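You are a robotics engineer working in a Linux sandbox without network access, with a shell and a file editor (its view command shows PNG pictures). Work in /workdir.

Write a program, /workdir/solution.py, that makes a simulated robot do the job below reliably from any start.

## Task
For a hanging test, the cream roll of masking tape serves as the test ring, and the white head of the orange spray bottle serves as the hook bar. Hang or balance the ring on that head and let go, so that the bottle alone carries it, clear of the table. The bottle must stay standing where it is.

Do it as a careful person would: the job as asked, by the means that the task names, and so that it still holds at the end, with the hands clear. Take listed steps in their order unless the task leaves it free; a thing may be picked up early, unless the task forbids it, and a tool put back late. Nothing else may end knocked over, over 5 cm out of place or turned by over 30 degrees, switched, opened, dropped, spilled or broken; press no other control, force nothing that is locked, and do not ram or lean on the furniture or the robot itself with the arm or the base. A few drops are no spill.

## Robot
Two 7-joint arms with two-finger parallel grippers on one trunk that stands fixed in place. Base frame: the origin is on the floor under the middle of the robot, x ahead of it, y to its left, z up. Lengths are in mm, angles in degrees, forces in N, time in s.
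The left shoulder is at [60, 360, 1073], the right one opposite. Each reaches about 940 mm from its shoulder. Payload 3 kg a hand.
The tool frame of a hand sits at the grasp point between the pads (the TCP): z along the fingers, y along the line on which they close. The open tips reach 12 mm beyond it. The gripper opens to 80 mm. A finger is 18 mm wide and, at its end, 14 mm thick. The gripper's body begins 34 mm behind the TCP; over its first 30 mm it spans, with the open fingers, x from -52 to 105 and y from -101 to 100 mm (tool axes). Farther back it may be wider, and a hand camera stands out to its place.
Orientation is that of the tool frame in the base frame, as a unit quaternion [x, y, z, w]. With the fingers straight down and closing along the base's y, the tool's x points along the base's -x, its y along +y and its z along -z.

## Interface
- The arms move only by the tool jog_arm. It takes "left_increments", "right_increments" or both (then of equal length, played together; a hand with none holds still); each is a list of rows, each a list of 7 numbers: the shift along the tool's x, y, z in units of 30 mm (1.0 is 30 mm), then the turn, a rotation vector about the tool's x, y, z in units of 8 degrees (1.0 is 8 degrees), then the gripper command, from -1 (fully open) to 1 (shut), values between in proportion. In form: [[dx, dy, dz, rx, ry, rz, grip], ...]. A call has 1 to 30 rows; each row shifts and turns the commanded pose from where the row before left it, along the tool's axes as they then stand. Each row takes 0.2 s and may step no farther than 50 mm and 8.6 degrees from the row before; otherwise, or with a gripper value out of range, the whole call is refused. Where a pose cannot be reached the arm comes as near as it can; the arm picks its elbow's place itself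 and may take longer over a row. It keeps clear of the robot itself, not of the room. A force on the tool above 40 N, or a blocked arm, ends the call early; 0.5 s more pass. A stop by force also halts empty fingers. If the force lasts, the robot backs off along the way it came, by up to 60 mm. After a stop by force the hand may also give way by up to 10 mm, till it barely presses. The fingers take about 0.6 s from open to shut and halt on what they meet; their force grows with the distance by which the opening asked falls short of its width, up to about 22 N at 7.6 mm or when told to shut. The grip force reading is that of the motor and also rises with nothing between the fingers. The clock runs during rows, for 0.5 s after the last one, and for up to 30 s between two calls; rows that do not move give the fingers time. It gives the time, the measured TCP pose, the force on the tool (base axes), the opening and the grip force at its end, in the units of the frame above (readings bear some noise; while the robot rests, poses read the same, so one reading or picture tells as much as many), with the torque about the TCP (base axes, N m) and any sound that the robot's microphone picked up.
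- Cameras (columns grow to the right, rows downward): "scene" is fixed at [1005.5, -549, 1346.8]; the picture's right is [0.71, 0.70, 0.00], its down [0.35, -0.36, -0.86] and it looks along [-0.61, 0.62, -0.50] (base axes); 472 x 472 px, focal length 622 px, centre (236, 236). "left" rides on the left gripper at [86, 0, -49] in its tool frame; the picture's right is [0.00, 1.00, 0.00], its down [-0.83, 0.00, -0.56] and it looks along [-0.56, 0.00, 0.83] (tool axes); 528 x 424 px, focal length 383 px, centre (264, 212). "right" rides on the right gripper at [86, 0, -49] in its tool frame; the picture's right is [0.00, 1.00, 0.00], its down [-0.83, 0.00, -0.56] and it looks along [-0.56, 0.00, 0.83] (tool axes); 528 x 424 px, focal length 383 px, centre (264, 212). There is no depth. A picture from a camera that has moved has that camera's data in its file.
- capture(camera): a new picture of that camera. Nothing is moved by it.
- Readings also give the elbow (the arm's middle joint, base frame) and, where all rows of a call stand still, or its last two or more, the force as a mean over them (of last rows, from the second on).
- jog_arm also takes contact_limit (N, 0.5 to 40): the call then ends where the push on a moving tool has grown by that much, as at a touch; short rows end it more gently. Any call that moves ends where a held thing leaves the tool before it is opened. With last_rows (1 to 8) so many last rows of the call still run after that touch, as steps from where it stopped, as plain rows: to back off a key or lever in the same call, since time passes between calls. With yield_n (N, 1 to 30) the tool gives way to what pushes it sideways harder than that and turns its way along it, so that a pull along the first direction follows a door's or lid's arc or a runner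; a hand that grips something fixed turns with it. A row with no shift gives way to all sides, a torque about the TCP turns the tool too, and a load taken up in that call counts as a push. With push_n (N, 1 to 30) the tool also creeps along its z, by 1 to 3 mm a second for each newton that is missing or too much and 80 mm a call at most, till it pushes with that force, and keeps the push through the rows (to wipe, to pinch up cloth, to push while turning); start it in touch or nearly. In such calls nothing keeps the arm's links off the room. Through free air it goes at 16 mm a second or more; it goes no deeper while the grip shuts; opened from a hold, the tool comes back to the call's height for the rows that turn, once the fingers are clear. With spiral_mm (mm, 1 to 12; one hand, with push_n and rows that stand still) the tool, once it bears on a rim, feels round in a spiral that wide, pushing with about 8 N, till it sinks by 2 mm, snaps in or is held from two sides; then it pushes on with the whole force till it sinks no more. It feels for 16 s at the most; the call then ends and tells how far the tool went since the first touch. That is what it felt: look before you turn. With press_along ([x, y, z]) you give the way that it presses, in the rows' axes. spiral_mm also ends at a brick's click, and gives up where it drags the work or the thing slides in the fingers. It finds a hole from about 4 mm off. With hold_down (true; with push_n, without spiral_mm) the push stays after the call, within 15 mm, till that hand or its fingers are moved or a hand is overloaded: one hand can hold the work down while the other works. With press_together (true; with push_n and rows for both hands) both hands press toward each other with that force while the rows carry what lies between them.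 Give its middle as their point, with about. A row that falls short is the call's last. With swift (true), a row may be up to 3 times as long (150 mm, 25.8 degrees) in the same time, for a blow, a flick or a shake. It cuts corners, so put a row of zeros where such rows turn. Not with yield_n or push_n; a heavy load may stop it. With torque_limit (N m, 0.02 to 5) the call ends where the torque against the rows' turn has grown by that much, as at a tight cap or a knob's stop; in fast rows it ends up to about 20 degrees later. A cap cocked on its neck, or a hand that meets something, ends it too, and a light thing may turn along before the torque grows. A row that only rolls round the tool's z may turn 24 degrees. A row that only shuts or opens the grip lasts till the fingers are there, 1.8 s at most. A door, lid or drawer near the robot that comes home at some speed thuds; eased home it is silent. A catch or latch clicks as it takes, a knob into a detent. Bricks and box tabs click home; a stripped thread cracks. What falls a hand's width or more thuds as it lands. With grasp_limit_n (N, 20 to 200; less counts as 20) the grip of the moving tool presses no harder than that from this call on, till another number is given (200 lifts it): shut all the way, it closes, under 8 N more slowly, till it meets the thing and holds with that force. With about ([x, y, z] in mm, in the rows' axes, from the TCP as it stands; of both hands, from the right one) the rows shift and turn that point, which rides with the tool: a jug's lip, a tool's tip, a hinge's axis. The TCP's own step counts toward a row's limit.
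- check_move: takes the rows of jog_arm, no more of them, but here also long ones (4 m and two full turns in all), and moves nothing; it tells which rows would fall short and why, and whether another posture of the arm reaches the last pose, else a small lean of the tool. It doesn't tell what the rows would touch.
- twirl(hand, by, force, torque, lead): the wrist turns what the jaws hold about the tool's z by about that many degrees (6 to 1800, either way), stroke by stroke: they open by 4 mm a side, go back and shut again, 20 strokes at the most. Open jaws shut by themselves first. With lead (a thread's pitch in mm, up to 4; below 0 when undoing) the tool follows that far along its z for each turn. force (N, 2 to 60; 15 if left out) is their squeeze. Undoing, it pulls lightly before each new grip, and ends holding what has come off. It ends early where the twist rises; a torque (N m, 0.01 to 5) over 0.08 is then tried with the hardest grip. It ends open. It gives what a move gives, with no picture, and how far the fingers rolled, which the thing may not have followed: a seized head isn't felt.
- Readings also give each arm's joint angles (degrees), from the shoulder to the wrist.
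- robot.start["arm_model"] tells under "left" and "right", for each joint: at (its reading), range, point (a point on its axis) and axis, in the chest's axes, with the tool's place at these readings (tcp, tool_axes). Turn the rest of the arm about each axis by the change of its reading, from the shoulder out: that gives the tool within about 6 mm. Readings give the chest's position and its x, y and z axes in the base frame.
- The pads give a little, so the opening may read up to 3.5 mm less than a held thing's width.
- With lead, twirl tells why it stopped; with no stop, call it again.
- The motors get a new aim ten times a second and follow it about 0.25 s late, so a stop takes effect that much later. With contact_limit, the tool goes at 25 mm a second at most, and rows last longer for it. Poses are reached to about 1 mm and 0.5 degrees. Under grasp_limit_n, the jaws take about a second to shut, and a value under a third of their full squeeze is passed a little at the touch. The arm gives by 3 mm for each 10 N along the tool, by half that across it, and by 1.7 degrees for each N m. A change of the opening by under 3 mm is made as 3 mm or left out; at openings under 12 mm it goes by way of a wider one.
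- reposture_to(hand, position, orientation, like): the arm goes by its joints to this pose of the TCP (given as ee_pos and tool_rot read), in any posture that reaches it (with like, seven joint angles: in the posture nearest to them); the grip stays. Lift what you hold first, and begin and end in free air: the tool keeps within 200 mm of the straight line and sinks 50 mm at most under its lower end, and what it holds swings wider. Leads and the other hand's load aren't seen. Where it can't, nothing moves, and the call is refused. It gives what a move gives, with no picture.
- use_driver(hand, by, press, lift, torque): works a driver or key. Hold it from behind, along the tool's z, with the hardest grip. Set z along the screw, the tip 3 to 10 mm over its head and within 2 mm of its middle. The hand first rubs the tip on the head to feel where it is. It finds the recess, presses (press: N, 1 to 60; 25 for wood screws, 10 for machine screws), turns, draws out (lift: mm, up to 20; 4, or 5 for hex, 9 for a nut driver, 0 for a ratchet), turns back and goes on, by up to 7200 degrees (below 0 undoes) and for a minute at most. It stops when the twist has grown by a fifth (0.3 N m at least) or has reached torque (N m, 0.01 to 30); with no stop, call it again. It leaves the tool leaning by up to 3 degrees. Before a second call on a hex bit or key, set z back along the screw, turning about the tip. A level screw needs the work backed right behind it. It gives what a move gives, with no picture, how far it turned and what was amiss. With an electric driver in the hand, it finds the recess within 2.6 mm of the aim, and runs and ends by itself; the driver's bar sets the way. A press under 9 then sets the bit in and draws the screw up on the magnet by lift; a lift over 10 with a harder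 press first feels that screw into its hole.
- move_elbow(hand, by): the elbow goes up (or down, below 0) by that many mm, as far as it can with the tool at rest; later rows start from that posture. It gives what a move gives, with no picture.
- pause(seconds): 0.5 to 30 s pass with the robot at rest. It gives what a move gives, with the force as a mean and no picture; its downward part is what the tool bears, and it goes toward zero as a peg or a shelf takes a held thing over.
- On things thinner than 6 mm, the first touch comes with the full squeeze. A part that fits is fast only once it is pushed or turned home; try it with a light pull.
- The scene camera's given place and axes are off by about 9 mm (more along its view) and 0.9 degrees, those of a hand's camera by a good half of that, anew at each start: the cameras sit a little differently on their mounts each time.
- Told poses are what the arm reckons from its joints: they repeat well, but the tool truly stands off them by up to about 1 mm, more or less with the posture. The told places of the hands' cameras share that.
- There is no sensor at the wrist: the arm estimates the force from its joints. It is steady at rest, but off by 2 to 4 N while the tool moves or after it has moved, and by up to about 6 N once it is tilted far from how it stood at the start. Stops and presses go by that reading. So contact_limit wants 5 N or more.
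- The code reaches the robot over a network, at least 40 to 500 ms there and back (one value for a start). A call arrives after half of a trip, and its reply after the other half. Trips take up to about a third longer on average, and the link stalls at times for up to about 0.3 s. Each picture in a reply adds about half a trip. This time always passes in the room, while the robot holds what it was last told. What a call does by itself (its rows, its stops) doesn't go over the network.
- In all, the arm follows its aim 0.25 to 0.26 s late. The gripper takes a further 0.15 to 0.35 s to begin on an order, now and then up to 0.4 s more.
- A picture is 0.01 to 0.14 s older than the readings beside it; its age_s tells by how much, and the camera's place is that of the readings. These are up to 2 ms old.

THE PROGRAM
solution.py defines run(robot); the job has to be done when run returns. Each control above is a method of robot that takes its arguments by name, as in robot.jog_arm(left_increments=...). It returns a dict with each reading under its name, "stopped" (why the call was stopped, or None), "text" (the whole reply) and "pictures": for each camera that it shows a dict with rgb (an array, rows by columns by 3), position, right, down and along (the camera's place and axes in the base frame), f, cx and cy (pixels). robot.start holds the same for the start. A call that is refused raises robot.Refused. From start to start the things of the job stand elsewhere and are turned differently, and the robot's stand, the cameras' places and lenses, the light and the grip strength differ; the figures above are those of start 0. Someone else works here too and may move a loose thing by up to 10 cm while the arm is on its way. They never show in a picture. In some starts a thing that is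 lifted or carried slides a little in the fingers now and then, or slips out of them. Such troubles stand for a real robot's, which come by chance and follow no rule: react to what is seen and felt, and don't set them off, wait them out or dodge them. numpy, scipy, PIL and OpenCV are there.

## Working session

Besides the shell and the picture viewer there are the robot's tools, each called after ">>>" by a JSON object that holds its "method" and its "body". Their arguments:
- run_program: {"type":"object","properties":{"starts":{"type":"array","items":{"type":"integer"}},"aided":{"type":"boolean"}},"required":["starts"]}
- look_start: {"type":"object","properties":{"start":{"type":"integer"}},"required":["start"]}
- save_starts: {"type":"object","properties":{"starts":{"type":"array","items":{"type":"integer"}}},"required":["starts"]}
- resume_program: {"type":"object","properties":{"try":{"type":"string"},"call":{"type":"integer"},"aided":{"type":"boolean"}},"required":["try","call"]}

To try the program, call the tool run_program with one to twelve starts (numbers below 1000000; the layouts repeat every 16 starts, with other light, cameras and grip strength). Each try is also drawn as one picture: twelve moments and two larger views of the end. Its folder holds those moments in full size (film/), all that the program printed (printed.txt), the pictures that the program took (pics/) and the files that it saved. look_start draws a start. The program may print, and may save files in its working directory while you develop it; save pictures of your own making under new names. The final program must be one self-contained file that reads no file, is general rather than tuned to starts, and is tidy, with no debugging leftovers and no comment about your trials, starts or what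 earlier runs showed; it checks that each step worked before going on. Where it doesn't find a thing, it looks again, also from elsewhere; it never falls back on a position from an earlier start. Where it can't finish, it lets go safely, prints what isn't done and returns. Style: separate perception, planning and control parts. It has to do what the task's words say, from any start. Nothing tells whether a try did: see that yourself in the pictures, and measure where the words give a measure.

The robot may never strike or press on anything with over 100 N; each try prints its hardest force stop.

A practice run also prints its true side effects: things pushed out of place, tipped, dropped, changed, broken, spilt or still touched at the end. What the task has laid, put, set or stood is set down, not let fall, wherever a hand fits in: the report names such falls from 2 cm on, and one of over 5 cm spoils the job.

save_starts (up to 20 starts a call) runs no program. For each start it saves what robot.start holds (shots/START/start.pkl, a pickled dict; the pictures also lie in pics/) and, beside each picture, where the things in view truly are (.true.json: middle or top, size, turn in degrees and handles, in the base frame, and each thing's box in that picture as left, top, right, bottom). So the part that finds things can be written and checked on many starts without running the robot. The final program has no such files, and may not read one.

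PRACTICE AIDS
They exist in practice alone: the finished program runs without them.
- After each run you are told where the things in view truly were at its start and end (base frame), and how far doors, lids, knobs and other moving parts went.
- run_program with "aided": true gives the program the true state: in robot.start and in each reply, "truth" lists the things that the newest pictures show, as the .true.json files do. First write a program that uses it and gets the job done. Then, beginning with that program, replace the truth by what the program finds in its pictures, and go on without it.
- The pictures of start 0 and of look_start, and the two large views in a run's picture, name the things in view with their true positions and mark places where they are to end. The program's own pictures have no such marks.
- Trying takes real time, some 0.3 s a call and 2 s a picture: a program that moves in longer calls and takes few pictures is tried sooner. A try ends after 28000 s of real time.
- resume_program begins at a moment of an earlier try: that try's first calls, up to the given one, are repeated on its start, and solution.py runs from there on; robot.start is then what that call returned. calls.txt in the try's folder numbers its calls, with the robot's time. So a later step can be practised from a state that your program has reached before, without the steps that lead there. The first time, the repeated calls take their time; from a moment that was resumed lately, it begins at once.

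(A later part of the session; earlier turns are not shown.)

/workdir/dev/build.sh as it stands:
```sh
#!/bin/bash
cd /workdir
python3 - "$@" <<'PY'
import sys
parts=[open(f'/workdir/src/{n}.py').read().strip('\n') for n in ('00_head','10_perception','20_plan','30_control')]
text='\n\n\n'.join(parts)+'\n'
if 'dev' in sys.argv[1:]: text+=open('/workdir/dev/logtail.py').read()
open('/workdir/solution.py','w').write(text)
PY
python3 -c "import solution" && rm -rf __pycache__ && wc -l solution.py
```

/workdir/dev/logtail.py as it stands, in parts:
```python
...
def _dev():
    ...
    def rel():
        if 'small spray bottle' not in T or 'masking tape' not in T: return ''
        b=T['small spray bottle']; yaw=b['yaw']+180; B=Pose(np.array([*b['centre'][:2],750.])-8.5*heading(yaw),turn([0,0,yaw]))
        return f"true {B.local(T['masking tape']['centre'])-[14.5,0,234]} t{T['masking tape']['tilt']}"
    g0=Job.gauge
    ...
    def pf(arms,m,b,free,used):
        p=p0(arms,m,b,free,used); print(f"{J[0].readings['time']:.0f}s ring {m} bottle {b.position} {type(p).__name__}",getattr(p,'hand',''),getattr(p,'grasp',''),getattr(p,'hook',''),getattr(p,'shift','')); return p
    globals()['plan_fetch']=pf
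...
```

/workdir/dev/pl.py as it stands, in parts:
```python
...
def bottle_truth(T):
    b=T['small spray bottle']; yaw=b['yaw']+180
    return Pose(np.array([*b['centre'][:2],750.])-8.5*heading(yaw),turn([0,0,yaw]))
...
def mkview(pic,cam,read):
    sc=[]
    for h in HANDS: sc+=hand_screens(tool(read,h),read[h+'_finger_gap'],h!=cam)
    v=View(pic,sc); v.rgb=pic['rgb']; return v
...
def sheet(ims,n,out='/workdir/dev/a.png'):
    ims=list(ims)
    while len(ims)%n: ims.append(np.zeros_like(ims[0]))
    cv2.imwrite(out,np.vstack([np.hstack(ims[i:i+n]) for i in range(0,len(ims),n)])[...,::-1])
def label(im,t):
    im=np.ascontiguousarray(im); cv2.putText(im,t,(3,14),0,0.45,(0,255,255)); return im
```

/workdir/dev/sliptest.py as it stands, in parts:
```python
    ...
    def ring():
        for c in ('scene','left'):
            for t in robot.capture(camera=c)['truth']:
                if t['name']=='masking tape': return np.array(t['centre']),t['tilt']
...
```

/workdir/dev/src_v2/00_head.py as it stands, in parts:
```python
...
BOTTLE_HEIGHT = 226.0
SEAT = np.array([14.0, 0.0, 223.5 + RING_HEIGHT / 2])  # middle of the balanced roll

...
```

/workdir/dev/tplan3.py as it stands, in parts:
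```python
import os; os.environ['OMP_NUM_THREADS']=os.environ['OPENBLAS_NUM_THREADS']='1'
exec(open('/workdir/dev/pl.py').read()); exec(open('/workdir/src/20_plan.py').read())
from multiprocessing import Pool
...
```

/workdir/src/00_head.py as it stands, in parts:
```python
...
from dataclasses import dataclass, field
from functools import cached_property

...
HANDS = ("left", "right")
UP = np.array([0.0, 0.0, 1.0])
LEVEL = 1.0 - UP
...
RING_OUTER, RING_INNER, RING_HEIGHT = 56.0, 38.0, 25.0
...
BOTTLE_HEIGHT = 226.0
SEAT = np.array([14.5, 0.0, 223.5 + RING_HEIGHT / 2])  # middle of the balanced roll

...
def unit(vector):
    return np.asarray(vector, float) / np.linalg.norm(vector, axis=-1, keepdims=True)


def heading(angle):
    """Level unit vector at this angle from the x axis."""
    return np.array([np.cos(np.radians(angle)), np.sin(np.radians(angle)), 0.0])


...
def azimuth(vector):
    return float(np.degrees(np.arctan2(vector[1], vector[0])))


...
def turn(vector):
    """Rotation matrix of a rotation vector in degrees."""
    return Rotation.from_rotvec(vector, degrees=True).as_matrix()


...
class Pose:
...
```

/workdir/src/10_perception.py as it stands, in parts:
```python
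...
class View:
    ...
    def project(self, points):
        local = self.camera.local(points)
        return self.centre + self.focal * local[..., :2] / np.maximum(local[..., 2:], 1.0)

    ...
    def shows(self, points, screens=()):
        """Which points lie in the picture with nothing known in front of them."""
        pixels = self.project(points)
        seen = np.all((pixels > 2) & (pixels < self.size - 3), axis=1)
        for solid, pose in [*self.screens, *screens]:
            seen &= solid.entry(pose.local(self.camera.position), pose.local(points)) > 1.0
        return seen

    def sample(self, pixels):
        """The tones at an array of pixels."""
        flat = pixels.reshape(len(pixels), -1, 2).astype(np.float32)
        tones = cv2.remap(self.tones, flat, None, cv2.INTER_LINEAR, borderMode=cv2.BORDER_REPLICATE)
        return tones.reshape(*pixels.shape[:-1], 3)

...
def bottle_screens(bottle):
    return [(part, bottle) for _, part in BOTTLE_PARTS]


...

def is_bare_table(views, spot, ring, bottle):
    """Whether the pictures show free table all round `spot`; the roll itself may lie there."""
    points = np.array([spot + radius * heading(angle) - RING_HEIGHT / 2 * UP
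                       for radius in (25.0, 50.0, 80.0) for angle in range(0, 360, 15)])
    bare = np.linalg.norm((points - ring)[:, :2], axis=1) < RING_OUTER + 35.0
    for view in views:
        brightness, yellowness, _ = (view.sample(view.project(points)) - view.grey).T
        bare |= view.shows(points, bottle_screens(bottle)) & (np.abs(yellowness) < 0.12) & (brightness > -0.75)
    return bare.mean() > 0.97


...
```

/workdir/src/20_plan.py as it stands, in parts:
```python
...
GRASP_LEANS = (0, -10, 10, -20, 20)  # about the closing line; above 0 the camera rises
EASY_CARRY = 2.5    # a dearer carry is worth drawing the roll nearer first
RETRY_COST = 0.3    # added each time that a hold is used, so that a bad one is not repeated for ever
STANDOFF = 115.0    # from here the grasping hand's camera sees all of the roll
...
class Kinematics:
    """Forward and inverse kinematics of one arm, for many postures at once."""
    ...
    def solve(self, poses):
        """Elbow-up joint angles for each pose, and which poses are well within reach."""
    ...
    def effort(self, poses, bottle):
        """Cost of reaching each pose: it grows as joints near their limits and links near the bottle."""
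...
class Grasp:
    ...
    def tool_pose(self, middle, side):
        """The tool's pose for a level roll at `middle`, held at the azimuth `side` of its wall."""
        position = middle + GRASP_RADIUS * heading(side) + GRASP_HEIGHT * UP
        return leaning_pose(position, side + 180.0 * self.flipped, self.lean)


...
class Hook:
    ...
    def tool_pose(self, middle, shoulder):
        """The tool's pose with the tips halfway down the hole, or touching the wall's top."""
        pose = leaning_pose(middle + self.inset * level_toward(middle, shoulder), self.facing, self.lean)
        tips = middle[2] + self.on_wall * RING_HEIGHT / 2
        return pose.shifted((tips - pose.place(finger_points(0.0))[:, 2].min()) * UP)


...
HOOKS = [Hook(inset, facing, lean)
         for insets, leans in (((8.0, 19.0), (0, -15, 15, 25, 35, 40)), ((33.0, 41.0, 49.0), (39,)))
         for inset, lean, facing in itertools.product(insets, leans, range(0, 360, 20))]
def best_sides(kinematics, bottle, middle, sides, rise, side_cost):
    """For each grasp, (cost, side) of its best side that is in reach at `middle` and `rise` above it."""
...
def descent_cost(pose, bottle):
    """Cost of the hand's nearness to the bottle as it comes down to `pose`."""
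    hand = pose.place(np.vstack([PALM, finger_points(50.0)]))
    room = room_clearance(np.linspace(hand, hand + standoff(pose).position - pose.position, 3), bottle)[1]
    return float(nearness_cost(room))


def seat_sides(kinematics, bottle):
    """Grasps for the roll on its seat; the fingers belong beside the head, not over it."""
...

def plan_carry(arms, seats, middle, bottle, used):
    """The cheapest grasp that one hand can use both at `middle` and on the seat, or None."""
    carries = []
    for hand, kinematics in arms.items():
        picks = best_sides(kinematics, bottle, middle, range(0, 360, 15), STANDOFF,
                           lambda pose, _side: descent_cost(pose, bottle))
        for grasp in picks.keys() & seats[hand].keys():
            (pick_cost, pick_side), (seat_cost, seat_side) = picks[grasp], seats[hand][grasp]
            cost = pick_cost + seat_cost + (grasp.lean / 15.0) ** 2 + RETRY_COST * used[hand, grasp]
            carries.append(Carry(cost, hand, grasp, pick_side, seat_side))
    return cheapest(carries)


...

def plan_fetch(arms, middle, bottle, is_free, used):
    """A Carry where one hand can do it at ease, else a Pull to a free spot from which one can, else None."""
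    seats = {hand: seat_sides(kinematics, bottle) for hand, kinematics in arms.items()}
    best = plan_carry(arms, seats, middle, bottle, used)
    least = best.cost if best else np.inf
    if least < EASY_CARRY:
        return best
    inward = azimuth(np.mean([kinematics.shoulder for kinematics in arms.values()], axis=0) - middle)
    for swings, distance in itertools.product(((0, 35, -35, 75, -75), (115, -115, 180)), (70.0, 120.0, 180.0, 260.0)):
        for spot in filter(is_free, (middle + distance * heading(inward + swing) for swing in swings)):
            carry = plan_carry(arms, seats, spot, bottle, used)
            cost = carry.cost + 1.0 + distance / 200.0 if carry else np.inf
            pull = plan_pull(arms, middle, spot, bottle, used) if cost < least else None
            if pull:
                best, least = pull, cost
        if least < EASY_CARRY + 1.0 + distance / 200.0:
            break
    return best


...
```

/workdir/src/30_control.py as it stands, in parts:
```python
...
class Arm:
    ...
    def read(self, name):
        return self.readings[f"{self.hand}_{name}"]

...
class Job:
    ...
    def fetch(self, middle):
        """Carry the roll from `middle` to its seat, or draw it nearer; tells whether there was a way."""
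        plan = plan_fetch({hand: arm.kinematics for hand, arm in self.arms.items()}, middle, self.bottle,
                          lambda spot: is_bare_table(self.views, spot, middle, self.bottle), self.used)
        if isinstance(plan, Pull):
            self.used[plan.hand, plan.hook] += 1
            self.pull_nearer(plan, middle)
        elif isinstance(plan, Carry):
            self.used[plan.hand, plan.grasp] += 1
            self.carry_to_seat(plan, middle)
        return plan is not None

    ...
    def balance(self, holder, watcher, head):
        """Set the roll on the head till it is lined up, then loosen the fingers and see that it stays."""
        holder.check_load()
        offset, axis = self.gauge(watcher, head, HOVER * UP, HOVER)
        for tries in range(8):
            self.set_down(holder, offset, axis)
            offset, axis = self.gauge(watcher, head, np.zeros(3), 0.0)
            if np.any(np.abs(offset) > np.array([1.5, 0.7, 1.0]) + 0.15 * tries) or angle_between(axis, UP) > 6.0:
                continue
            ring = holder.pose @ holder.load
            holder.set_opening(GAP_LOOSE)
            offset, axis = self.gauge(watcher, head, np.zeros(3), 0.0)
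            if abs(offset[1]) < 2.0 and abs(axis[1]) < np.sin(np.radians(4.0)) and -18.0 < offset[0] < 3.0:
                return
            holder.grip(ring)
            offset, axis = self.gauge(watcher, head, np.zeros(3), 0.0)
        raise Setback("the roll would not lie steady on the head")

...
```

View /workdir/runs/030_start139/film.png

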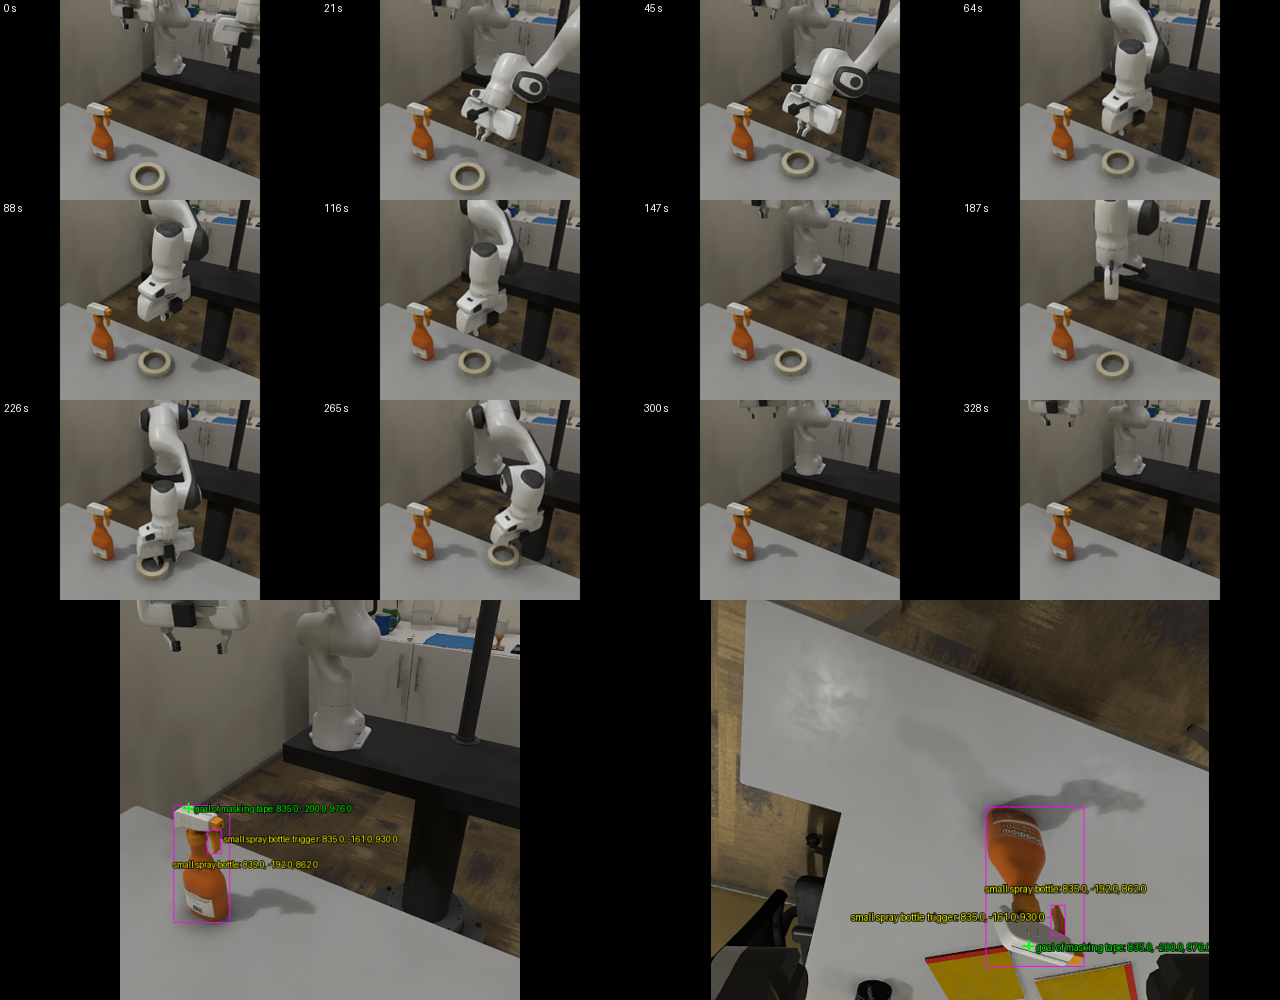

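```bash
cd /workdir; cat dev/pl.py; sed -n 1,60p dev/sliptest.py; cat > dev/t15.py <<'PY'
exec(open('/workdir/dev/pl.py').read())
import glob,re
rows=[]
for d in sorted(glob.glob('runs/*/log.pkl')):
    try: L=pickle.load(open(d,'rb'))
    except Exception as e: continue
    for i,e in enumerate(L[:-3]):
        if e.get('tag') in('pick','check_ring_at') and L[i+1]['tag'] in('look_around','<dictcomp>'):
            h=e['cam']
            if e['read'][h+'_finger_gap']<30: continue
            a=e['truth'].get('masking tape'); b=L[i+3]['truth'].get('masking tape')
            if not a or not b: continue
            tcp=np.array(e['read'][h+'_ee_pos']); a=np.array(a['centre'])
            if abs(np.linalg.norm((tcp-a)[:2])-47)>14: continue
            t2=np.array(L[i+1]['read'][h+'_ee_pos'])
            side=unit((tcp-a)*LEVEL); dv=np.array(b['centre'])-a
            mv=t2-tcp
            print(d[5:-8],h,'side %4.0f'%azimuth(side),'hand moved',mv.round(),'ring moved',dv.round(),'toward hand %4.0f across %4.0f'%(dv@side,dv@np.cross(UP,side)),'tilt',b['tilt'])
PY
python3 dev/t15.py
```

```text
import pickle,glob,json,sys,numpy as np,cv2,time
src=open('/workdir/src/00_head.py').read()+open('/workdir/src/10_perception.py').read()
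exec(compile(src,'perc','exec'),globals())
np.set_printoptions(precision=1,suppress=True,linewidth=200)
def bottle_truth(T):
    b=T['small spray bottle']; yaw=b['yaw']+180
    return Pose(np.array([*b['centre'][:2],750.])-8.5*heading(yaw),turn([0,0,yaw]))
def tool(read,h): return Pose(np.array(read[h+'_ee_pos']),Rotation.from_quat(read[h+'_tool_rot']).as_matrix())
def mkview(pic,cam,read):
    sc=[]
    for h in HANDS: sc+=hand_screens(tool(read,h),read[h+'_finger_gap'],h!=cam)
    v=View(pic,sc); v.rgb=pic['rgb']; return v
def draw(view,items,zoom=3,box=None,gain=1.5):
    allp=[]; im=cv2.resize(np.clip(view.rgb*gain,0,255).astype(np.uint8),None,fx=zoom,fy=zoom,interpolation=cv2.INTER_CUBIC)
    for edges_of,pose,screens in items:
        pts,px,n,w=visible_edges(view,edges_of,pose,screens)
        if not len(pts): continue
        off,s=locate_steps(view,px,n,w,2.5); allp.append(px)
        for p,nn,o,ss in zip(px,n,off,s):
            q=((p+.5)*zoom-.5); ok=ss>.5 and abs(o)<1.3
            cv2.circle(im,tuple(np.round(q).astype(int)),1,(0,255,0) if ok else (255,0,255),-1)
    if box and allp:
        a=np.vstack(allp); c=((a.min(0)+a.max(0))/2*zoom).astype(int); h=max(box//2,int(np.ptp(a,axis=0).max()*zoom/2)+10)
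        im=cv2.copyMakeBorder(im,h,h,h,h,0)[c[1]:c[1]+2*h,c[0]:c[0]+2*h]
        im=cv2.resize(im,(box,box),interpolation=cv2.INTER_AREA)
    elif box: im=cv2.resize(im,(box,box))
    return im
def sheet(ims,n,out='/workdir/dev/a.png'):
    ims=list(ims)
    while len(ims)%n: ims.append(np.zeros_like(ims[0]))
    cv2.imwrite(out,np.vstack([np.hstack(ims[i:i+n]) for i in range(0,len(ims),n)])[...,::-1])
def label(im,t):
    im=np.ascontiguousarray(im); cv2.putText(im,t,(3,14),0,0.45,(0,255,255)); return im
def run(robot):
    global GRASP_HEIGHT
    job=Job(robot); arm=job.arms['right']
    T={t['name']:t for t in robot.start['truth']}
    b=T['small spray bottle']; job.bottle=Pose(np.array([b['centre'][0],b['centre'][1]-8.5,750.]),turn([0,0,90.]))
    job.park(job.arms['left'])
    def ring():
        for c in ('scene','left'):
            for t in robot.capture(camera=c)['truth']:
                if t['name']=='masking tape': return np.array(t['centre']),t['tilt']
    home=np.array(T['masking tape']['centre'])+[-20,0,0]; home[2]=762.5
    m=np.array(T['masking tape']['centre'])
    g=Grasp(False,0); first=True
    for k in range(16):
        GRASP_HEIGHT,lim=[(7,200),(2,200),(7,20),(2,20)][(k+ (k//4))%4]
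        m[2]=762.5; side=120+7*(k%5)
        goal=g.tool_pose(m,side); arm.opening=GAP_READY; out=[]
        try:
            if first: job.travel(arm,goal.shifted(100*UP)); first=False
            arm.move(goal.shifted(45*UP)); arm.feel(goal)
            arm.opening=0; arm.jog([(np.zeros(3),np.zeros(3))],grasp_limit_n=lim); out.append((arm.read('finger_gap'),arm.read('grasp_force')))
            if not arm.holds_wall: raise Setback('missed')
            arm.load=Pose(np.zeros(3))
            for h in (45,90):
                arm.move(goal.shifted(h*UP),15); out.append(arm.read('finger_gap'))
            top=g.tool_pose(home,side+30); arm.move(top.shifted(60*UP)); out.append(arm.read('finger_gap'))
            arm.move(top.shifted(8*UP)); arm.feel(top); res='ok'
        except Setback as e: res=f'{e} z={arm.pose.position[2]} {arm.readings["stopped"]}'[:100]
        arm.set_opening(GAP_READY); arm.move(Pose(np.array([*arm.pose.position[:2],830.]),arm.pose.axes))
        m,t=ring(); print(GRASP_HEIGHT,lim,out,res,m)
012_start37 right side  156 hand moved [ -0.   0. 108.] ring moved [-7. -6.  0.] toward hand    4 across    8 tilt 0
012_start37 right side -154 hand moved [ 11.  -1. 145.] ring moved [8. 5. 0.] toward hand   -9 across   -1 tilt 0
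013_start40 left side -172 hand moved [  4. -82. 265.] ring moved [  6. -50.   0.] toward hand    1 across   50 tilt 0
013_start41 left side  -83 hand moved [ -0.  -0. 109.] ring moved [-4. -7.  0.] toward hand    6 across   -5 tilt 0
013_start41 left side   88 hand moved [ -1.   1. 109.] ring moved [-11.   2.   0.] toward hand    2 across   11 tilt 0
013_start45 right side -152 hand moved [ 0.  0. 88.] ring moved [0. 0. 0.] toward hand    0 across    0 tilt 0
013_start50 left side -148 hand moved [  8.  -0. 196.] ring moved [12. -3.  0.] toward hand   -9 across    9 tilt 0
013_start50 left side -163 hand moved [ 10.   1. 165.] ring moved [11. -1.  0.] toward hand  -10 across    4 tilt 0
013_start50 left side  103 hand moved [ -0.   0. 108.] ring moved [3. 3. 0.] toward hand    2 across   -4 tilt 0
013_start50 left side -147 hand moved [ -0.   0. 109.] ring moved [-2. -4.  0.] toward hand    4 across    2 tilt 0
013_start50 left side  134 hand moved [ -0.   0. 109.] ring moved [0. 2. 0.] toward hand    1 across   -1 tilt 0
013_start50 left side -148 hand moved [  8.  -0. 223.] ring moved [10. -3.  0.] toward hand   -7 across    8 tilt 0
017_start49 right side  143 hand moved [  0.   0. 110.] ring moved [ 1. -5.  0.] toward hand   -4 across    3 tilt 0
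017_start54 left side  142 hand moved [ 0.  0. 90.] ring moved [0. 0. 0.] toward hand    0 across    0 tilt 0
017_start54 left side -174 hand moved [  6.  -1. 230.] ring moved [-76.   6.   0.] toward hand   75 across  -14 tilt 0
017_start56 left side -153 hand moved [-59. -78. 320.] ring moved [-28. -69.   0.] toward hand   56 across   49 tilt 0
017_start56 left side  144 hand moved [-13.   8. 315.] ring moved [-133.  101.    0.] toward hand  167 across   -3 tilt 0
017_start56 right side  131 hand moved [ 11.   0. 209.] ring moved [-103.  125.    0.] toward hand  162 across   -4 tilt 0
017_start57 left side   69 hand moved [  24. -119.  268.] ring moved [ 13. -80.   0.] toward hand  -70 across  -41 tilt 0
017_start57 left side -144 hand moved [ 11.   0. 130.] ring moved [ 6. -5.  0.] toward hand   -2 across    8 tilt 0
017_start57 left side   67 hand moved [ 10.   0. 183.] ring moved [61. 67.  0.] toward hand   85 across  -31 tilt 0
017_start57 left side -129 hand moved [ -2.  -5. 270.] ring moved [4. 3. 0.] toward hand   -5 across    1 tilt 0
017_start57 left side  -97 hand moved [ -0.   0. 109.] ring moved [ 6. -7.  0.] toward hand    6 across    7 tilt 0
017_start59 right side  159 hand moved [ 11.  -2. 131.] ring moved [14.  2.  0.] toward hand  -12 across   -7 tilt 0
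019_start123 right side  166 hand moved [ -0.  -0. 107.] ring moved [-6. -5.  0.] toward hand    5 across    6 tilt 0
019_start123 right side  150 hand moved [  9.  -2. 194.] ring moved [10.  5.  0.] toward hand   -6 across   -9 tilt 0
019_start45 right side  127 hand moved [  1.   1. 108.] ring moved [-2. -6.  0.] toward hand   -4 across    5 tilt 0
019_start45 left side -172 hand moved [  5.  -1. 245.] ring moved [10.  5.  0.] toward hand  -11 across   -3 tilt 0
030_start1022 right side -177 hand moved [  0.  -3. 160.] ring moved [-117.   -6.    0.] toward hand  117 across   -1 tilt 0
030_start139 right side  174 hand moved [ 11.  -2. 172.] ring moved [  5. -10.   0.] toward hand   -6 across    9 tilt 0
030_start139 right side  176 hand moved [ 10.  -1. 173.] ring moved [  0. -16.   0.] toward hand   -1 across   16 tilt 0
030_start139 right side -161 hand moved [  3.   1. 253.] ring moved [12. 16.  0.] toward hand  -17 across  -11 tilt 0
030_start139 right side  148 hand moved [ 10.   1. 180.] ring moved [-95.  70.   0.] toward hand  118 across   -9 tilt 0
030_start139 right side  157 hand moved [ 12.  -1. 181.] ring moved [-376.   75. -750.] toward hand  375 across   79 tilt 180
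030_start209 right side  100 hand moved [-20.  58. 132.] ring moved [-5. 57.  0.] toward hand   57 across   -5 tilt 0
030_start209 right side  115 hand moved [  5. -15. 270.] ring moved [21. 12.  0.] toward hand    2 across  -24 tilt 0
```

```bash
cd /workdir; cp -r src dev/src_v3
python3 - <<'PY'
def sub(path, old, new):
    s=open(path).read()
    assert s.count(old)==1, (path, old, s.count(old))
    open(path,'w').write(s.replace(old,new))
H,P,Q,C=('src/00_head.py','src/10_perception.py','src/20_plan.py','src/30_control.py')
sub(H,'SEAT = np.array([14.5,','SEAT = np.array([14.0,')
sub(C,'-18.0 < offset[0] < 3.0','-18.0 < offset[0] < 2.5')
sub(P,'''def is_bare_table(views, spot, ring, bottle):
    """Whether the pictures show free table all round `spot`; the roll itself may lie there."""
    points = np.array([spot + radius * heading(angle) - RING_HEIGHT / 2 * UP
                       for radius in (25.0, 50.0, 80.0) for angle in range(0, 360, 15)])
    bare =''','''def is_bare_table(views, ring, bottle, places):
    """Under which of these places the pictures show free table; the roll itself may lie there."""
    points = places * LEVEL + bottle.position * UP
    bare =''')
sub(P,'    return bare.mean() > 0.97\n','    return bare\n')
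sub(Q,'''def plan_carry(arms, seats, middle, bottle, used):
    """The cheapest grasp that one hand can use both at `middle` and on the seat, or None."""
    carries = []
    for hand, kinematics in arms.items():
        picks = best_sides(kinematics, bottle, middle, range(0, 360, 15), STANDOFF,
                           lambda pose, _side: descent_cost(pose, bottle))
''','''def bare_shares(is_bare, middle, radii):
    """For each side of `middle`, the share of these distances at which there is free table."""
    places = np.array([middle + radius * heading(side) for side in SIDES for radius in radii])
    return dict(zip(SIDES, is_bare(places).reshape(len(SIDES), -1).mean(axis=1)))


def plan_carry(arms, seats, middle, bottle, is_bare, used):
    """The cheapest grasp that one hand can use both at `middle` and on the seat, or None.

    A roll that falls tips away from the fingers and runs toward their side, so table belongs there.
    """
    run_out = bare_shares(is_bare, middle, (100.0, 125.0, 150.0, 175.0, 200.0))
    carries = []
    for hand, kinematics in arms.items():
        picks = best_sides(kinematics, bottle, middle, SIDES, STANDOFF,
                           lambda pose, side: descent_cost(pose, bottle) + EDGE_COST * (1.0 - run_out[side]))
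''')
sub(Q,'''def plan_fetch(arms, middle, bottle, is_free, used):
    """A Carry where one hand can do it at ease, else a Pull to a free spot from which one can, else None."""
    seats = {hand: seat_sides(kinematics, bottle) for hand, kinematics in arms.items()}
    best = plan_carry(arms, seats, middle, bottle, used)
''','''def plan_fetch(arms, middle, bottle, is_bare, used):
    """A Carry where one hand can do it at ease, else a Pull to a free spot from which one can, else None."""
    def is_free(spot):
        return np.mean(list(bare_shares(is_bare, spot, (25.0, 50.0, 80.0)).values())) > 0.97

    seats = {hand: seat_sides(kinematics, bottle) for hand, kinematics in arms.items()}
    best = plan_carry(arms, seats, middle, bottle, is_bare, used)
''')
sub(Q,'carry = plan_carry(arms, seats, spot, bottle, used)','carry = plan_carry(arms, seats, spot, bottle, is_bare, used)')
sub(Q,'''EASY_CARRY = 2.5 ''','''SIDES = range(0, 360, 15)
EDGE_COST = 2.0     # of a hold from which the roll would fall off the table
EASY_CARRY = 2.5 ''')
sub(C,'''                          lambda spot: is_bare_table(self.views, spot, middle, self.bottle), self.used)''',
'''                          partial(is_bare_table, self.views, middle, self.bottle), self.used)''')
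sub(H,'from functools import cached_property','from functools import cached_property, partial')
PY
dev/build.sh; cat dev/tplan3.py; ls shots | tr '\n' ' '
```

```text
1336 solution.py
import os; os.environ['OMP_NUM_THREADS']=os.environ['OPENBLAS_NUM_THREADS']='1'
exec(open('/workdir/dev/pl.py').read()); exec(open('/workdir/src/20_plan.py').read())
from multiprocessing import Pool
d=pickle.load(open('shots/0/start.pkl','rb')); arms={h:Kinematics(d,h) for h in HANDS}
def solve(R,m):
    B=Pose(np.array([R[0]-15,R[1]-200.5,750.]),turn([0,0,90])); used=Counter(); free=lambda p:p[0]>R[0]-200+80; out=''
    for it in range(8):
        p=plan_fetch(arms,m,B,free,used)
        if p is None: return out+'NONE'
        k=arms[p.hand]; o=arms['left' if p.hand=='right' else 'right']; rest=rest_pose(k); q=k.solve([rest])[0][0]; ro=o.outline(o.solve([rest_pose(o)])[0][0])
        if isinstance(p,Pull):
            used[p.hand,p.hook]+=1
            if plan_path(k,q,rest,standoff(p.start),hand_body(0.),B,[ro]) is None: out+='p!'; continue
            out+=f"P{p.hand[0]}{p.hook.inset:.0f}>"; e=p.start.position+p.shift; m=np.r_[(e-22*unit(p.shift))[:2],762.5]; continue
        used[p.hand,p.grasp]+=1
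        hov=p.grasp.tool_pose(B.place(SEAT),p.seat_side).shifted(HOVER*UP); hq=k.solve([hov])[0][0]
        post=plan_view(o,B.place(SEAT-34*UP),seat_views(B),B,[k.outline(hq)])
        if post is None: out+='v!'; continue
        g=p.grasp.tool_pose(m,p.pick_side); stops=[rest,standoff(g),g.shifted(45*UP),hov]; load=g.inverse()@Pose(m); oq=o.solve([post])[0][0]
        if plan_path(o,o.solve([rest_pose(o)])[0][0],rest_pose(o),post,hand_body(80.),B,[k.outline(q)]) is None: out+='w!'; continue
        tag=''
        if not can_carry_past(k,stops,load,B,o.outline(oq)):
            tag='*'
            if not can_carry_past(k,stops,load,B,ro): out+='c!'; continue
            if plan_path(o,o.solve([rest_pose(o)])[0][0],rest_pose(o),post,hand_body(80.),B,[k.outline(hq)]) is None: out+='W!'; continue
        return out+f"C{p.hand[0]}{tag}"
    return out+'STUCK'
def job(R):
    t=time.time(); out=f"{R}: {solve(R,np.array([*R,762.5]))} ||"
    for rad in (70,100):
        for a in range(0,360,45): out+=' '+solve(R,np.array([*R,762.5])+rad*heading(a))
        out+=' ||'
    return out+f" {time.time()-t:.0f}s"
if __name__=='__main__':
    with Pool(os.cpu_count()) as p:
        for o in p.imap(job,[(700,0),(900,50),(800,150),(850,100),(750,50),(750,100),(750,200),(700,150),(850,0),(700,50),(850,50)]): print(o,flush=True)
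0 1 10 11 12 13 14 15 2 3 4 5 6 7 8 9 
```

```bash
cd /workdir
python3 - <<'PY'
s=open('dev/tplan3.py').read()
s=s.replace("free=lambda p:p[0]>R[0]-200+80;","free=lambda p:(p[:,0]>R[0]-200-10)&(np.linalg.norm((p-B.position)[:,:2],axis=1)>40);")
s=s.replace("""return out+f"C{p.hand[0]}{tag}\"""","""return out+f"C{p.hand[0]}{tag}[{(m+170*heading(p.pick_side))[0]-R[0]+200:.0f}]\"""")
open('dev/tplan3.py','w').write(s)
PY
time python3 dev/tplan3.py
cat > dev/t16.py <<'PY'
exec(open('/workdir/dev/pl.py').read())
ims=[]
for d in ['030_start139','030_start1022','030_start209','030_start1057','030_start211','030_start206','017_start56','017_start57','017_start52','017_start53','017_start55','019_start45']:
    L=pickle.load(open(f'runs/{d}/log.pkl','rb'))
    E=[e for e in L if e['tag'] in('look_around','<dictcomp>')]
    T=E[2]['truth']; B=bottle_truth(T); ring=np.array(T['masking tape']['centre'])
    for EE in (E[:6],E[:-3]):
        views=[mkview(e['pic'],e['cam'],e['read']) for e in EE]
        xs=np.arange(-400,400,5.); X,Y=np.meshgrid(xs,xs)
        P=np.c_[ring[0]+X.ravel(),ring[1]+Y.ravel(),np.zeros(X.size)]
        b=is_bare_table(views,ring,B,P).reshape(X.shape)
        im=np.dstack([b*200]*3).astype(np.uint8); im[:,40,0]=255
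        ims.append(label(cv2.resize(im,(240,240),interpolation=cv2.INTER_NEAREST),f'{d[4:]} {len(views)}'))
sheet(ims,6)
PY
python3 dev/t16.py
```

```text
(700, 0): Cr*[115] || Cr*[123] Cr*[85] Cr*[80] Cr*[271] Cr*[45] Cr*[107] Cr*[53] Cr*[164] || Cr*[136] Cr*[123] Cr*[200] Cr*[214] Cr*[15] Cr*[44] Cl[53] Cl[107] || 40s
(900, 50): Pl19>Cr*[60] || NONE Pl49>Cr*[26] Pl8>Cr[24] Pl8>Cr*[12] Pl8>Cr*[30] Pl8>Cr*[36] Pl49>Cr*[36] NONE || NONE Pl49>Cr*[77] Pl8>Cr*[28] Pl8>Cr*[30] Cr*[15] Cr*[44] NONE NONE || 109s
(800, 150): Cl[80] || Cl[123] Cl[129] Cl[156] Cl[107] Cl[45] Cl[30] Cl[53] Cl[79] || Pl8>Cl[116] Cl[151] Cl[200] Cl[85] Cl[56] Cr*[44] Cl[53] Pl19>Cl[95] || 39s
(850, 100): Pl8>Cr*[45] || Pl19>Cr*[6] Pl8>Cr*[28] Pl8>Cr*[33] Pl8>Cr*[16] Pl8>Cr*[33] Pl8>Cr*[37] Pl19>Cr*[45] Pl41>Cr*[9] || Pl49>Cr*[36] Pl8>Cr*[50] Pl8>Cr*[77] Pl8>Cr*[81] Cr*[15] Cr*[44] NONE NONE || 106s
(750, 50): Cr*[53] || Cl[123] Cl[129] Cr*[30] Cr*[66] Cr*[45] Cr*[107] Cr*[53] Cl[79] || Cl[136] Cl[186] Cl[156] Cr*[173] Cr*[15] Cr*[44] Cl[53] Cl[101] || 40s
(750, 100): Cl[53] || Cl[106] Cl[129] Cl[115] Cr*[30] Cr*[45] Cr*[66] Cl[53] Cl[102] || Cl[136] Cl[151] Cl[156] Cl[85] Cr*[15] Cr*[44] Cl[53] Cl[107] || 34s
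(750, 200): Cl[53] || Cl[106] Cl[293] Cl[200] Cl[66] Cl[45] Cl[66] Cl[53] Cl[102] || Cl[136] Cl[227] Cl[200] Cl[129] Cl[56] Cl[44] Cl[53] Cl[186] || 24s
(700, 150): Cl[53] || Cl[106] Cl[293] Cl[200] Cl[66] Cl[45] Cr*[107] Cl[364] Cl[102] || Cl[136] Cl[227] Cl[156] Cl[85] Cl[56] Cr*[44] Cl[364] Cl[186] || 26s
(850, 0): Pl8>Cr*[45] || Pl49>Cr*[29] Pl19>Cr*[45] Pl8>Cr*[25] Cr*[66] Cr*[45] Cr*[30] Pr8>Cr*[45] Pl49>Cr*[31] || NONE Pl33>Cr*[28] Pl8>Cr*[62] Cr*[44] Cr*[15] Cr*[44] Pl49>Cr*[24] NONE || 67s
(700, 50): Cr*[115] || Cl[106] Cl[129] Cl[115] Cr*[30] Cr*[45] Cr*[107] Cl[53] Cl[102] || Cl[136] Cl[227] Cl[156] Cr*[249] Cr*[15] Cr*[44] Cl[53] Cl[186] || 29s
(850, 50): Pl8>Cr*[45] || Pl41>Cr*[65] Pl8>Cr*[39] Pl8>Cr*[28] Pl8>Cr*[54] Cr*[45] Cr*[30] Pr19>Cr*[21] Pl41>Cr*[44] || Pl49>Cr*[35] Pl19>Cr*[7] Pl8>Cr*[30] Pl8>Cr*[34] Cr*[56] Cr*[44] NONE NONE || 70s
real	5m11.289s
user	9m31.721s
sys	0m9.479s
```

View /workdir/dev/a.png

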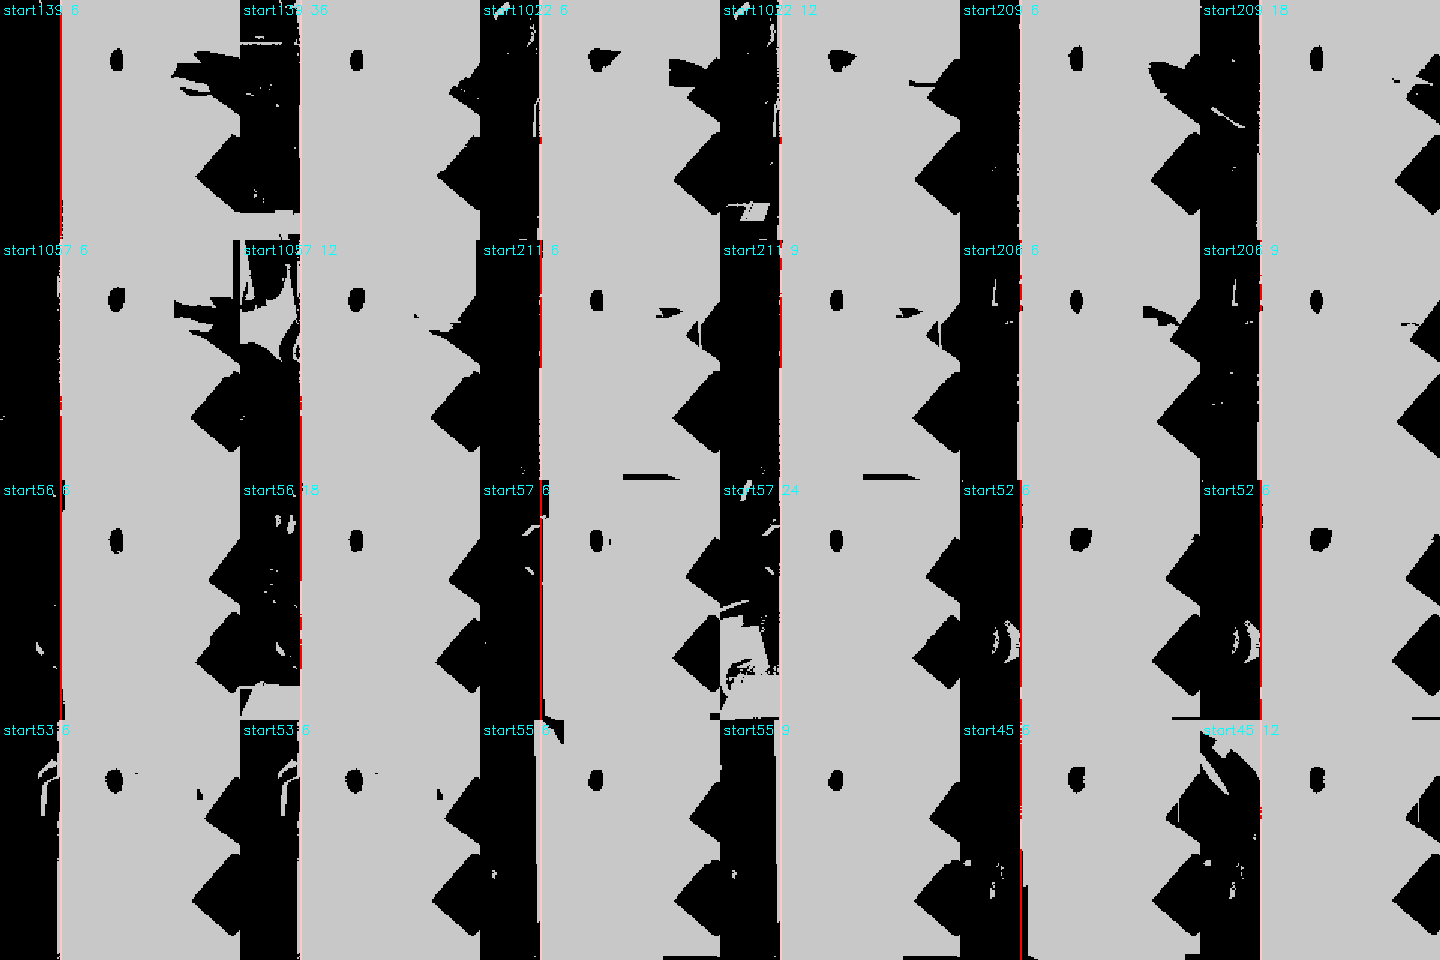

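```bash
cd /workdir
python3 - <<'PY'
def sub(path, old, new):
    s=open(path).read()
    assert s.count(old)==1, (path, old, s.count(old))
    open(path,'w').write(s.replace(old,new))
P='src/10_perception.py'
sub(P,'''    """Under which of these places the pictures show free table; the roll itself may lie there."""
    points = places * LEVEL + bottle.position * UP
    bare = np.linalg.norm((points - ring)[:, :2], axis=1) < RING_OUTER + 35.0
    for view in views:
        brightness, yellowness, _ = (view.sample(view.project(points)) - view.grey).T
        bare |= view.shows(points, bottle_screens(bottle)) & (np.abs(yellowness) < 0.12) & (brightness > -0.75)
    return bare
''','''    """Under which of these places most pictures show free table; the roll itself may lie there."""
    points = places * LEVEL + bottle.position * UP
    votes = np.zeros(len(points))
    for view in views:
        brightness, yellowness, _ = (view.sample(view.project(points)) - view.grey).T
        is_grey = (np.abs(yellowness) < 0.12) & (brightness > -0.75)
        votes += view.shows(points, bottle_screens(bottle)) * np.where(is_grey, 1.0, -0.6)
    return (votes > 0.0) | (np.linalg.norm((points - ring)[:, :2], axis=1) < RING_OUTER + 35.0)
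''')
s=open('dev/t16.py').read()
s=s.replace("T=E[2]['truth']; B=bottle_truth(T); ring=np.array(T['masking tape']['centre'])","T=E[2]['truth']; B=bottle_truth(T); ring=np.array(T['masking tape']['centre'])")
s=s.replace("b=is_bare_table(views,ring,B,P)","b=is_bare_table(views,np.array(EE[-1]['truth']['masking tape']['centre']),B,P)").replace("im[:,40,0]=255","im[:,40,0]=255; im[:,0]=(0,0,255)")
open('dev/t16.py','w').write(s)
PY
python3 dev/t16.py
cat > dev/t17.py <<'PY'
import sys
s=open('/workdir/dev/tplan3.py').read().split("def job")[0]
if sys.argv[1]=='old':
    s=s.replace("/workdir/src/20_plan.py","/workdir/dev/src_v3/20_plan.py").replace("free=lambda p:(p[:,0]>R[0]-200-10)&(np.linalg.norm((p-B.position)[:,:2],axis=1)>40);","free=lambda p:p[0]>R[0]-200+70;")
exec(s)
for R,m in [((850,100),(850,0)),((850,100),(921,29)),((900,50),(900,-50)),((850,50),(850,-50)),((850,50),(921,-21)),((850,100),(850,10))]:
    print(R,m,solve(R,np.array([*m,762.5])),flush=True)
PY
(python3 dev/t17.py old > /tmp/o.txt &  python3 dev/t17.py new > /tmp/n.txt; wait); paste /tmp/o.txt /tmp/n.txt
```

```text
(850, 100) (850, 0) NONE	(850, 100) (850, 0) NONE
(850, 100) (921, 29) NONE	(850, 100) (921, 29) NONE
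(900, 50) (900, -50) NONE	(900, 50) (900, -50) NONE
(850, 50) (850, -50) NONE	(850, 50) (850, -50) NONE
(850, 50) (921, -21) NONE	(850, 50) (921, -21) NONE
(850, 100) (850, 10) Pl19>Cr*[-28]	(850, 100) (850, 10) Pl19>Cr*[21]
```

View /workdir/dev/a.png

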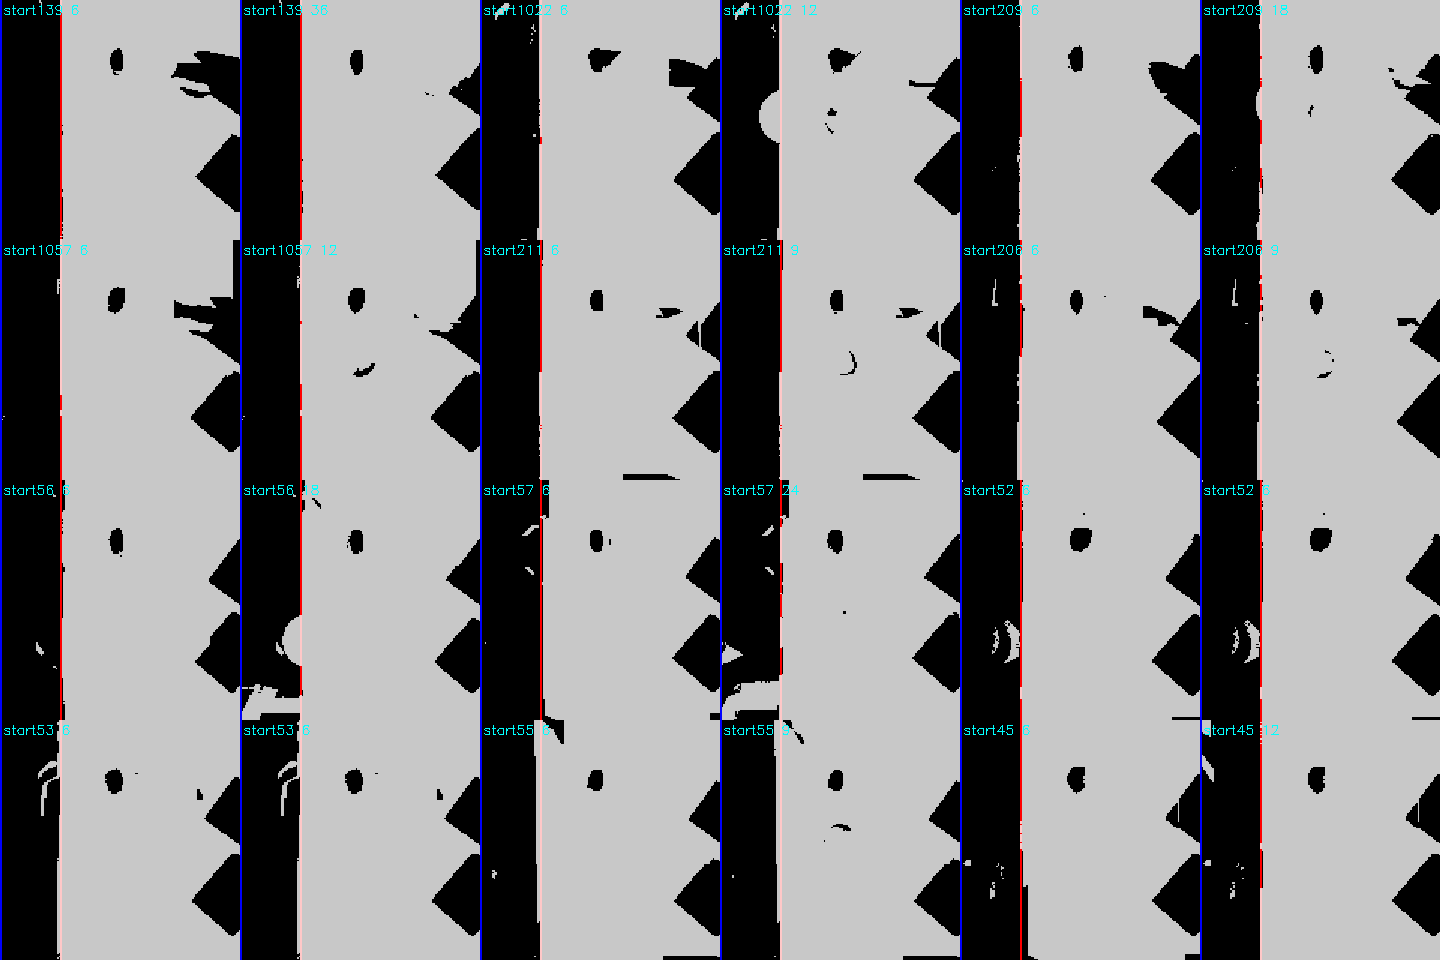

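```bash
cd /workdir; cat > dev/t18.py <<'PY'
import os; os.environ['OMP_NUM_THREADS']=os.environ['OPENBLAS_NUM_THREADS']='1'
exec(open('/workdir/dev/pl.py').read()); exec(open('/workdir/src/20_plan.py').read())
from multiprocessing import Pool
d=pickle.load(open('shots/0/start.pkl','rb')); arms={h:Kinematics(d,h) for h in HANDS}
def cls(a):
    R,m=a; B=Pose(np.array([R[0]-15,R[1]-200.5,750.]),turn([0,0,90])); best=0
    for h,k in arms.items():
        st=[hk.tool_pose(m,k.shoulder) for hk in HOOKS]
        ok=k.solve(st)[1]
        if not ok.any(): continue
        st=[s for s,o in zip(st,ok) if o]; best=max(best,1)
        e=np.isfinite(k.effort(st,B))
        if e.any(): best=max(best,2)
        if any(np.isfinite(descent_cost(s,B)) for s,o in zip(st,e) if o): best=3
    return 'RLH.'[best]
if __name__=='__main__':
    with Pool(2) as p:
        for R in [(900,50),(850,0),(850,50),(850,100)]:
            print(R,'angles -110..70')
            for rad in (55,65,75,85,95,100):
                print(rad,''.join(p.map(cls,[(R,np.array([*R,762.5])+rad*heading(a)) for a in range(-110,71,10)])),flush=True)
PY
time python3 dev/t18.py
python3 - <<'PY'
import pickle,glob,numpy as np
for d in sorted(glob.glob('/workdir/runs/*/log.pkl')):
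    try: L=pickle.load(open(d,'rb'))
    except Exception: continue
    prev=None
    for e in L:
        t=e.get('truth',{}); t=t.get('masking tape') if isinstance(t,dict) else None
        if not t: continue
        c=np.array(t['centre'])
        if prev is not None and e['tag'] in('pick','check_ring_at','come_over') and np.linalg.norm((c-prev)[:2])>25 and c[2]<770:
            v=c-prev; print(d[14:-8],prev[:2],v[:2],round(np.hypot(*v[:2])),round(np.degrees(np.arctan2(v[1],v[0]))))
        prev=c
PY
```

```text
(900, 50) angles -110..70
55 ......RRRRRRR......
65 .....HRRRRRRRR.....
75 ....HRRRRRRRRRR....
85 ....HRRRRRRRRRR....
95 ...HHRRRRRRRRRRR...
100 ..HHHRRRRRRRRRRR...
(850, 0) angles -110..70
55 ...................
65 ...................
75 ...................
85 ......HHHHHR.......
95 .....HHHHHRRR......
100 .....HHHHLRRR......
(850, 50) angles -110..70
55 ...................
65 ...................
75 ...................
85 ...................
95 .....HH..R.........
100 ..H..HHLRRR........
(850, 100) angles -110..70
55 ...................
65 ...................
75 ...................
85 ...................
95 ......H............
100 ..H..HH............
011_start34 [800. 150.] [-22. -93.] 96 -103
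013_start41 [700. 150.] [21. 51.] 55 68
013_start42 [750. 100.] [ 4. 54.] 54 86
013_start44 [750.  50.] [77. -1.] 77 -1
013_start45 [700.  50.] [28. 61.] 67 65
013_start48 [700.   0.] [ 35. -60.] 69 -60
017_start54 [750. 100.] [  2. -52.] 52 -88
017_start55 [750. 200.] [22. 60.] 64 70
017_start56 [750. 100.] [ 94. -24.] 97 -14
017_start57 [700. 150.] [15. 83.] 84 80
030_start1041 [900.  50.] [-43.  75.] 86 120
030_start1057 [900.  50.] [27. 76.] 81 70
real	1m1.841s
user	1m56.760s
sys	0m0.109s
```

```bash
cd /workdir; sed -i "s/\[14.5,0,234\]/[14,0,234]/; s/getattr(p,'grasp',''),/getattr(p,'grasp',''),getattr(p,'pick_side',''),getattr(p,'seat_side',''),round(p.cost,1) if p else '',/" dev/logtail.py; dev/build.sh dev
```

```text
1385 solution.py
```

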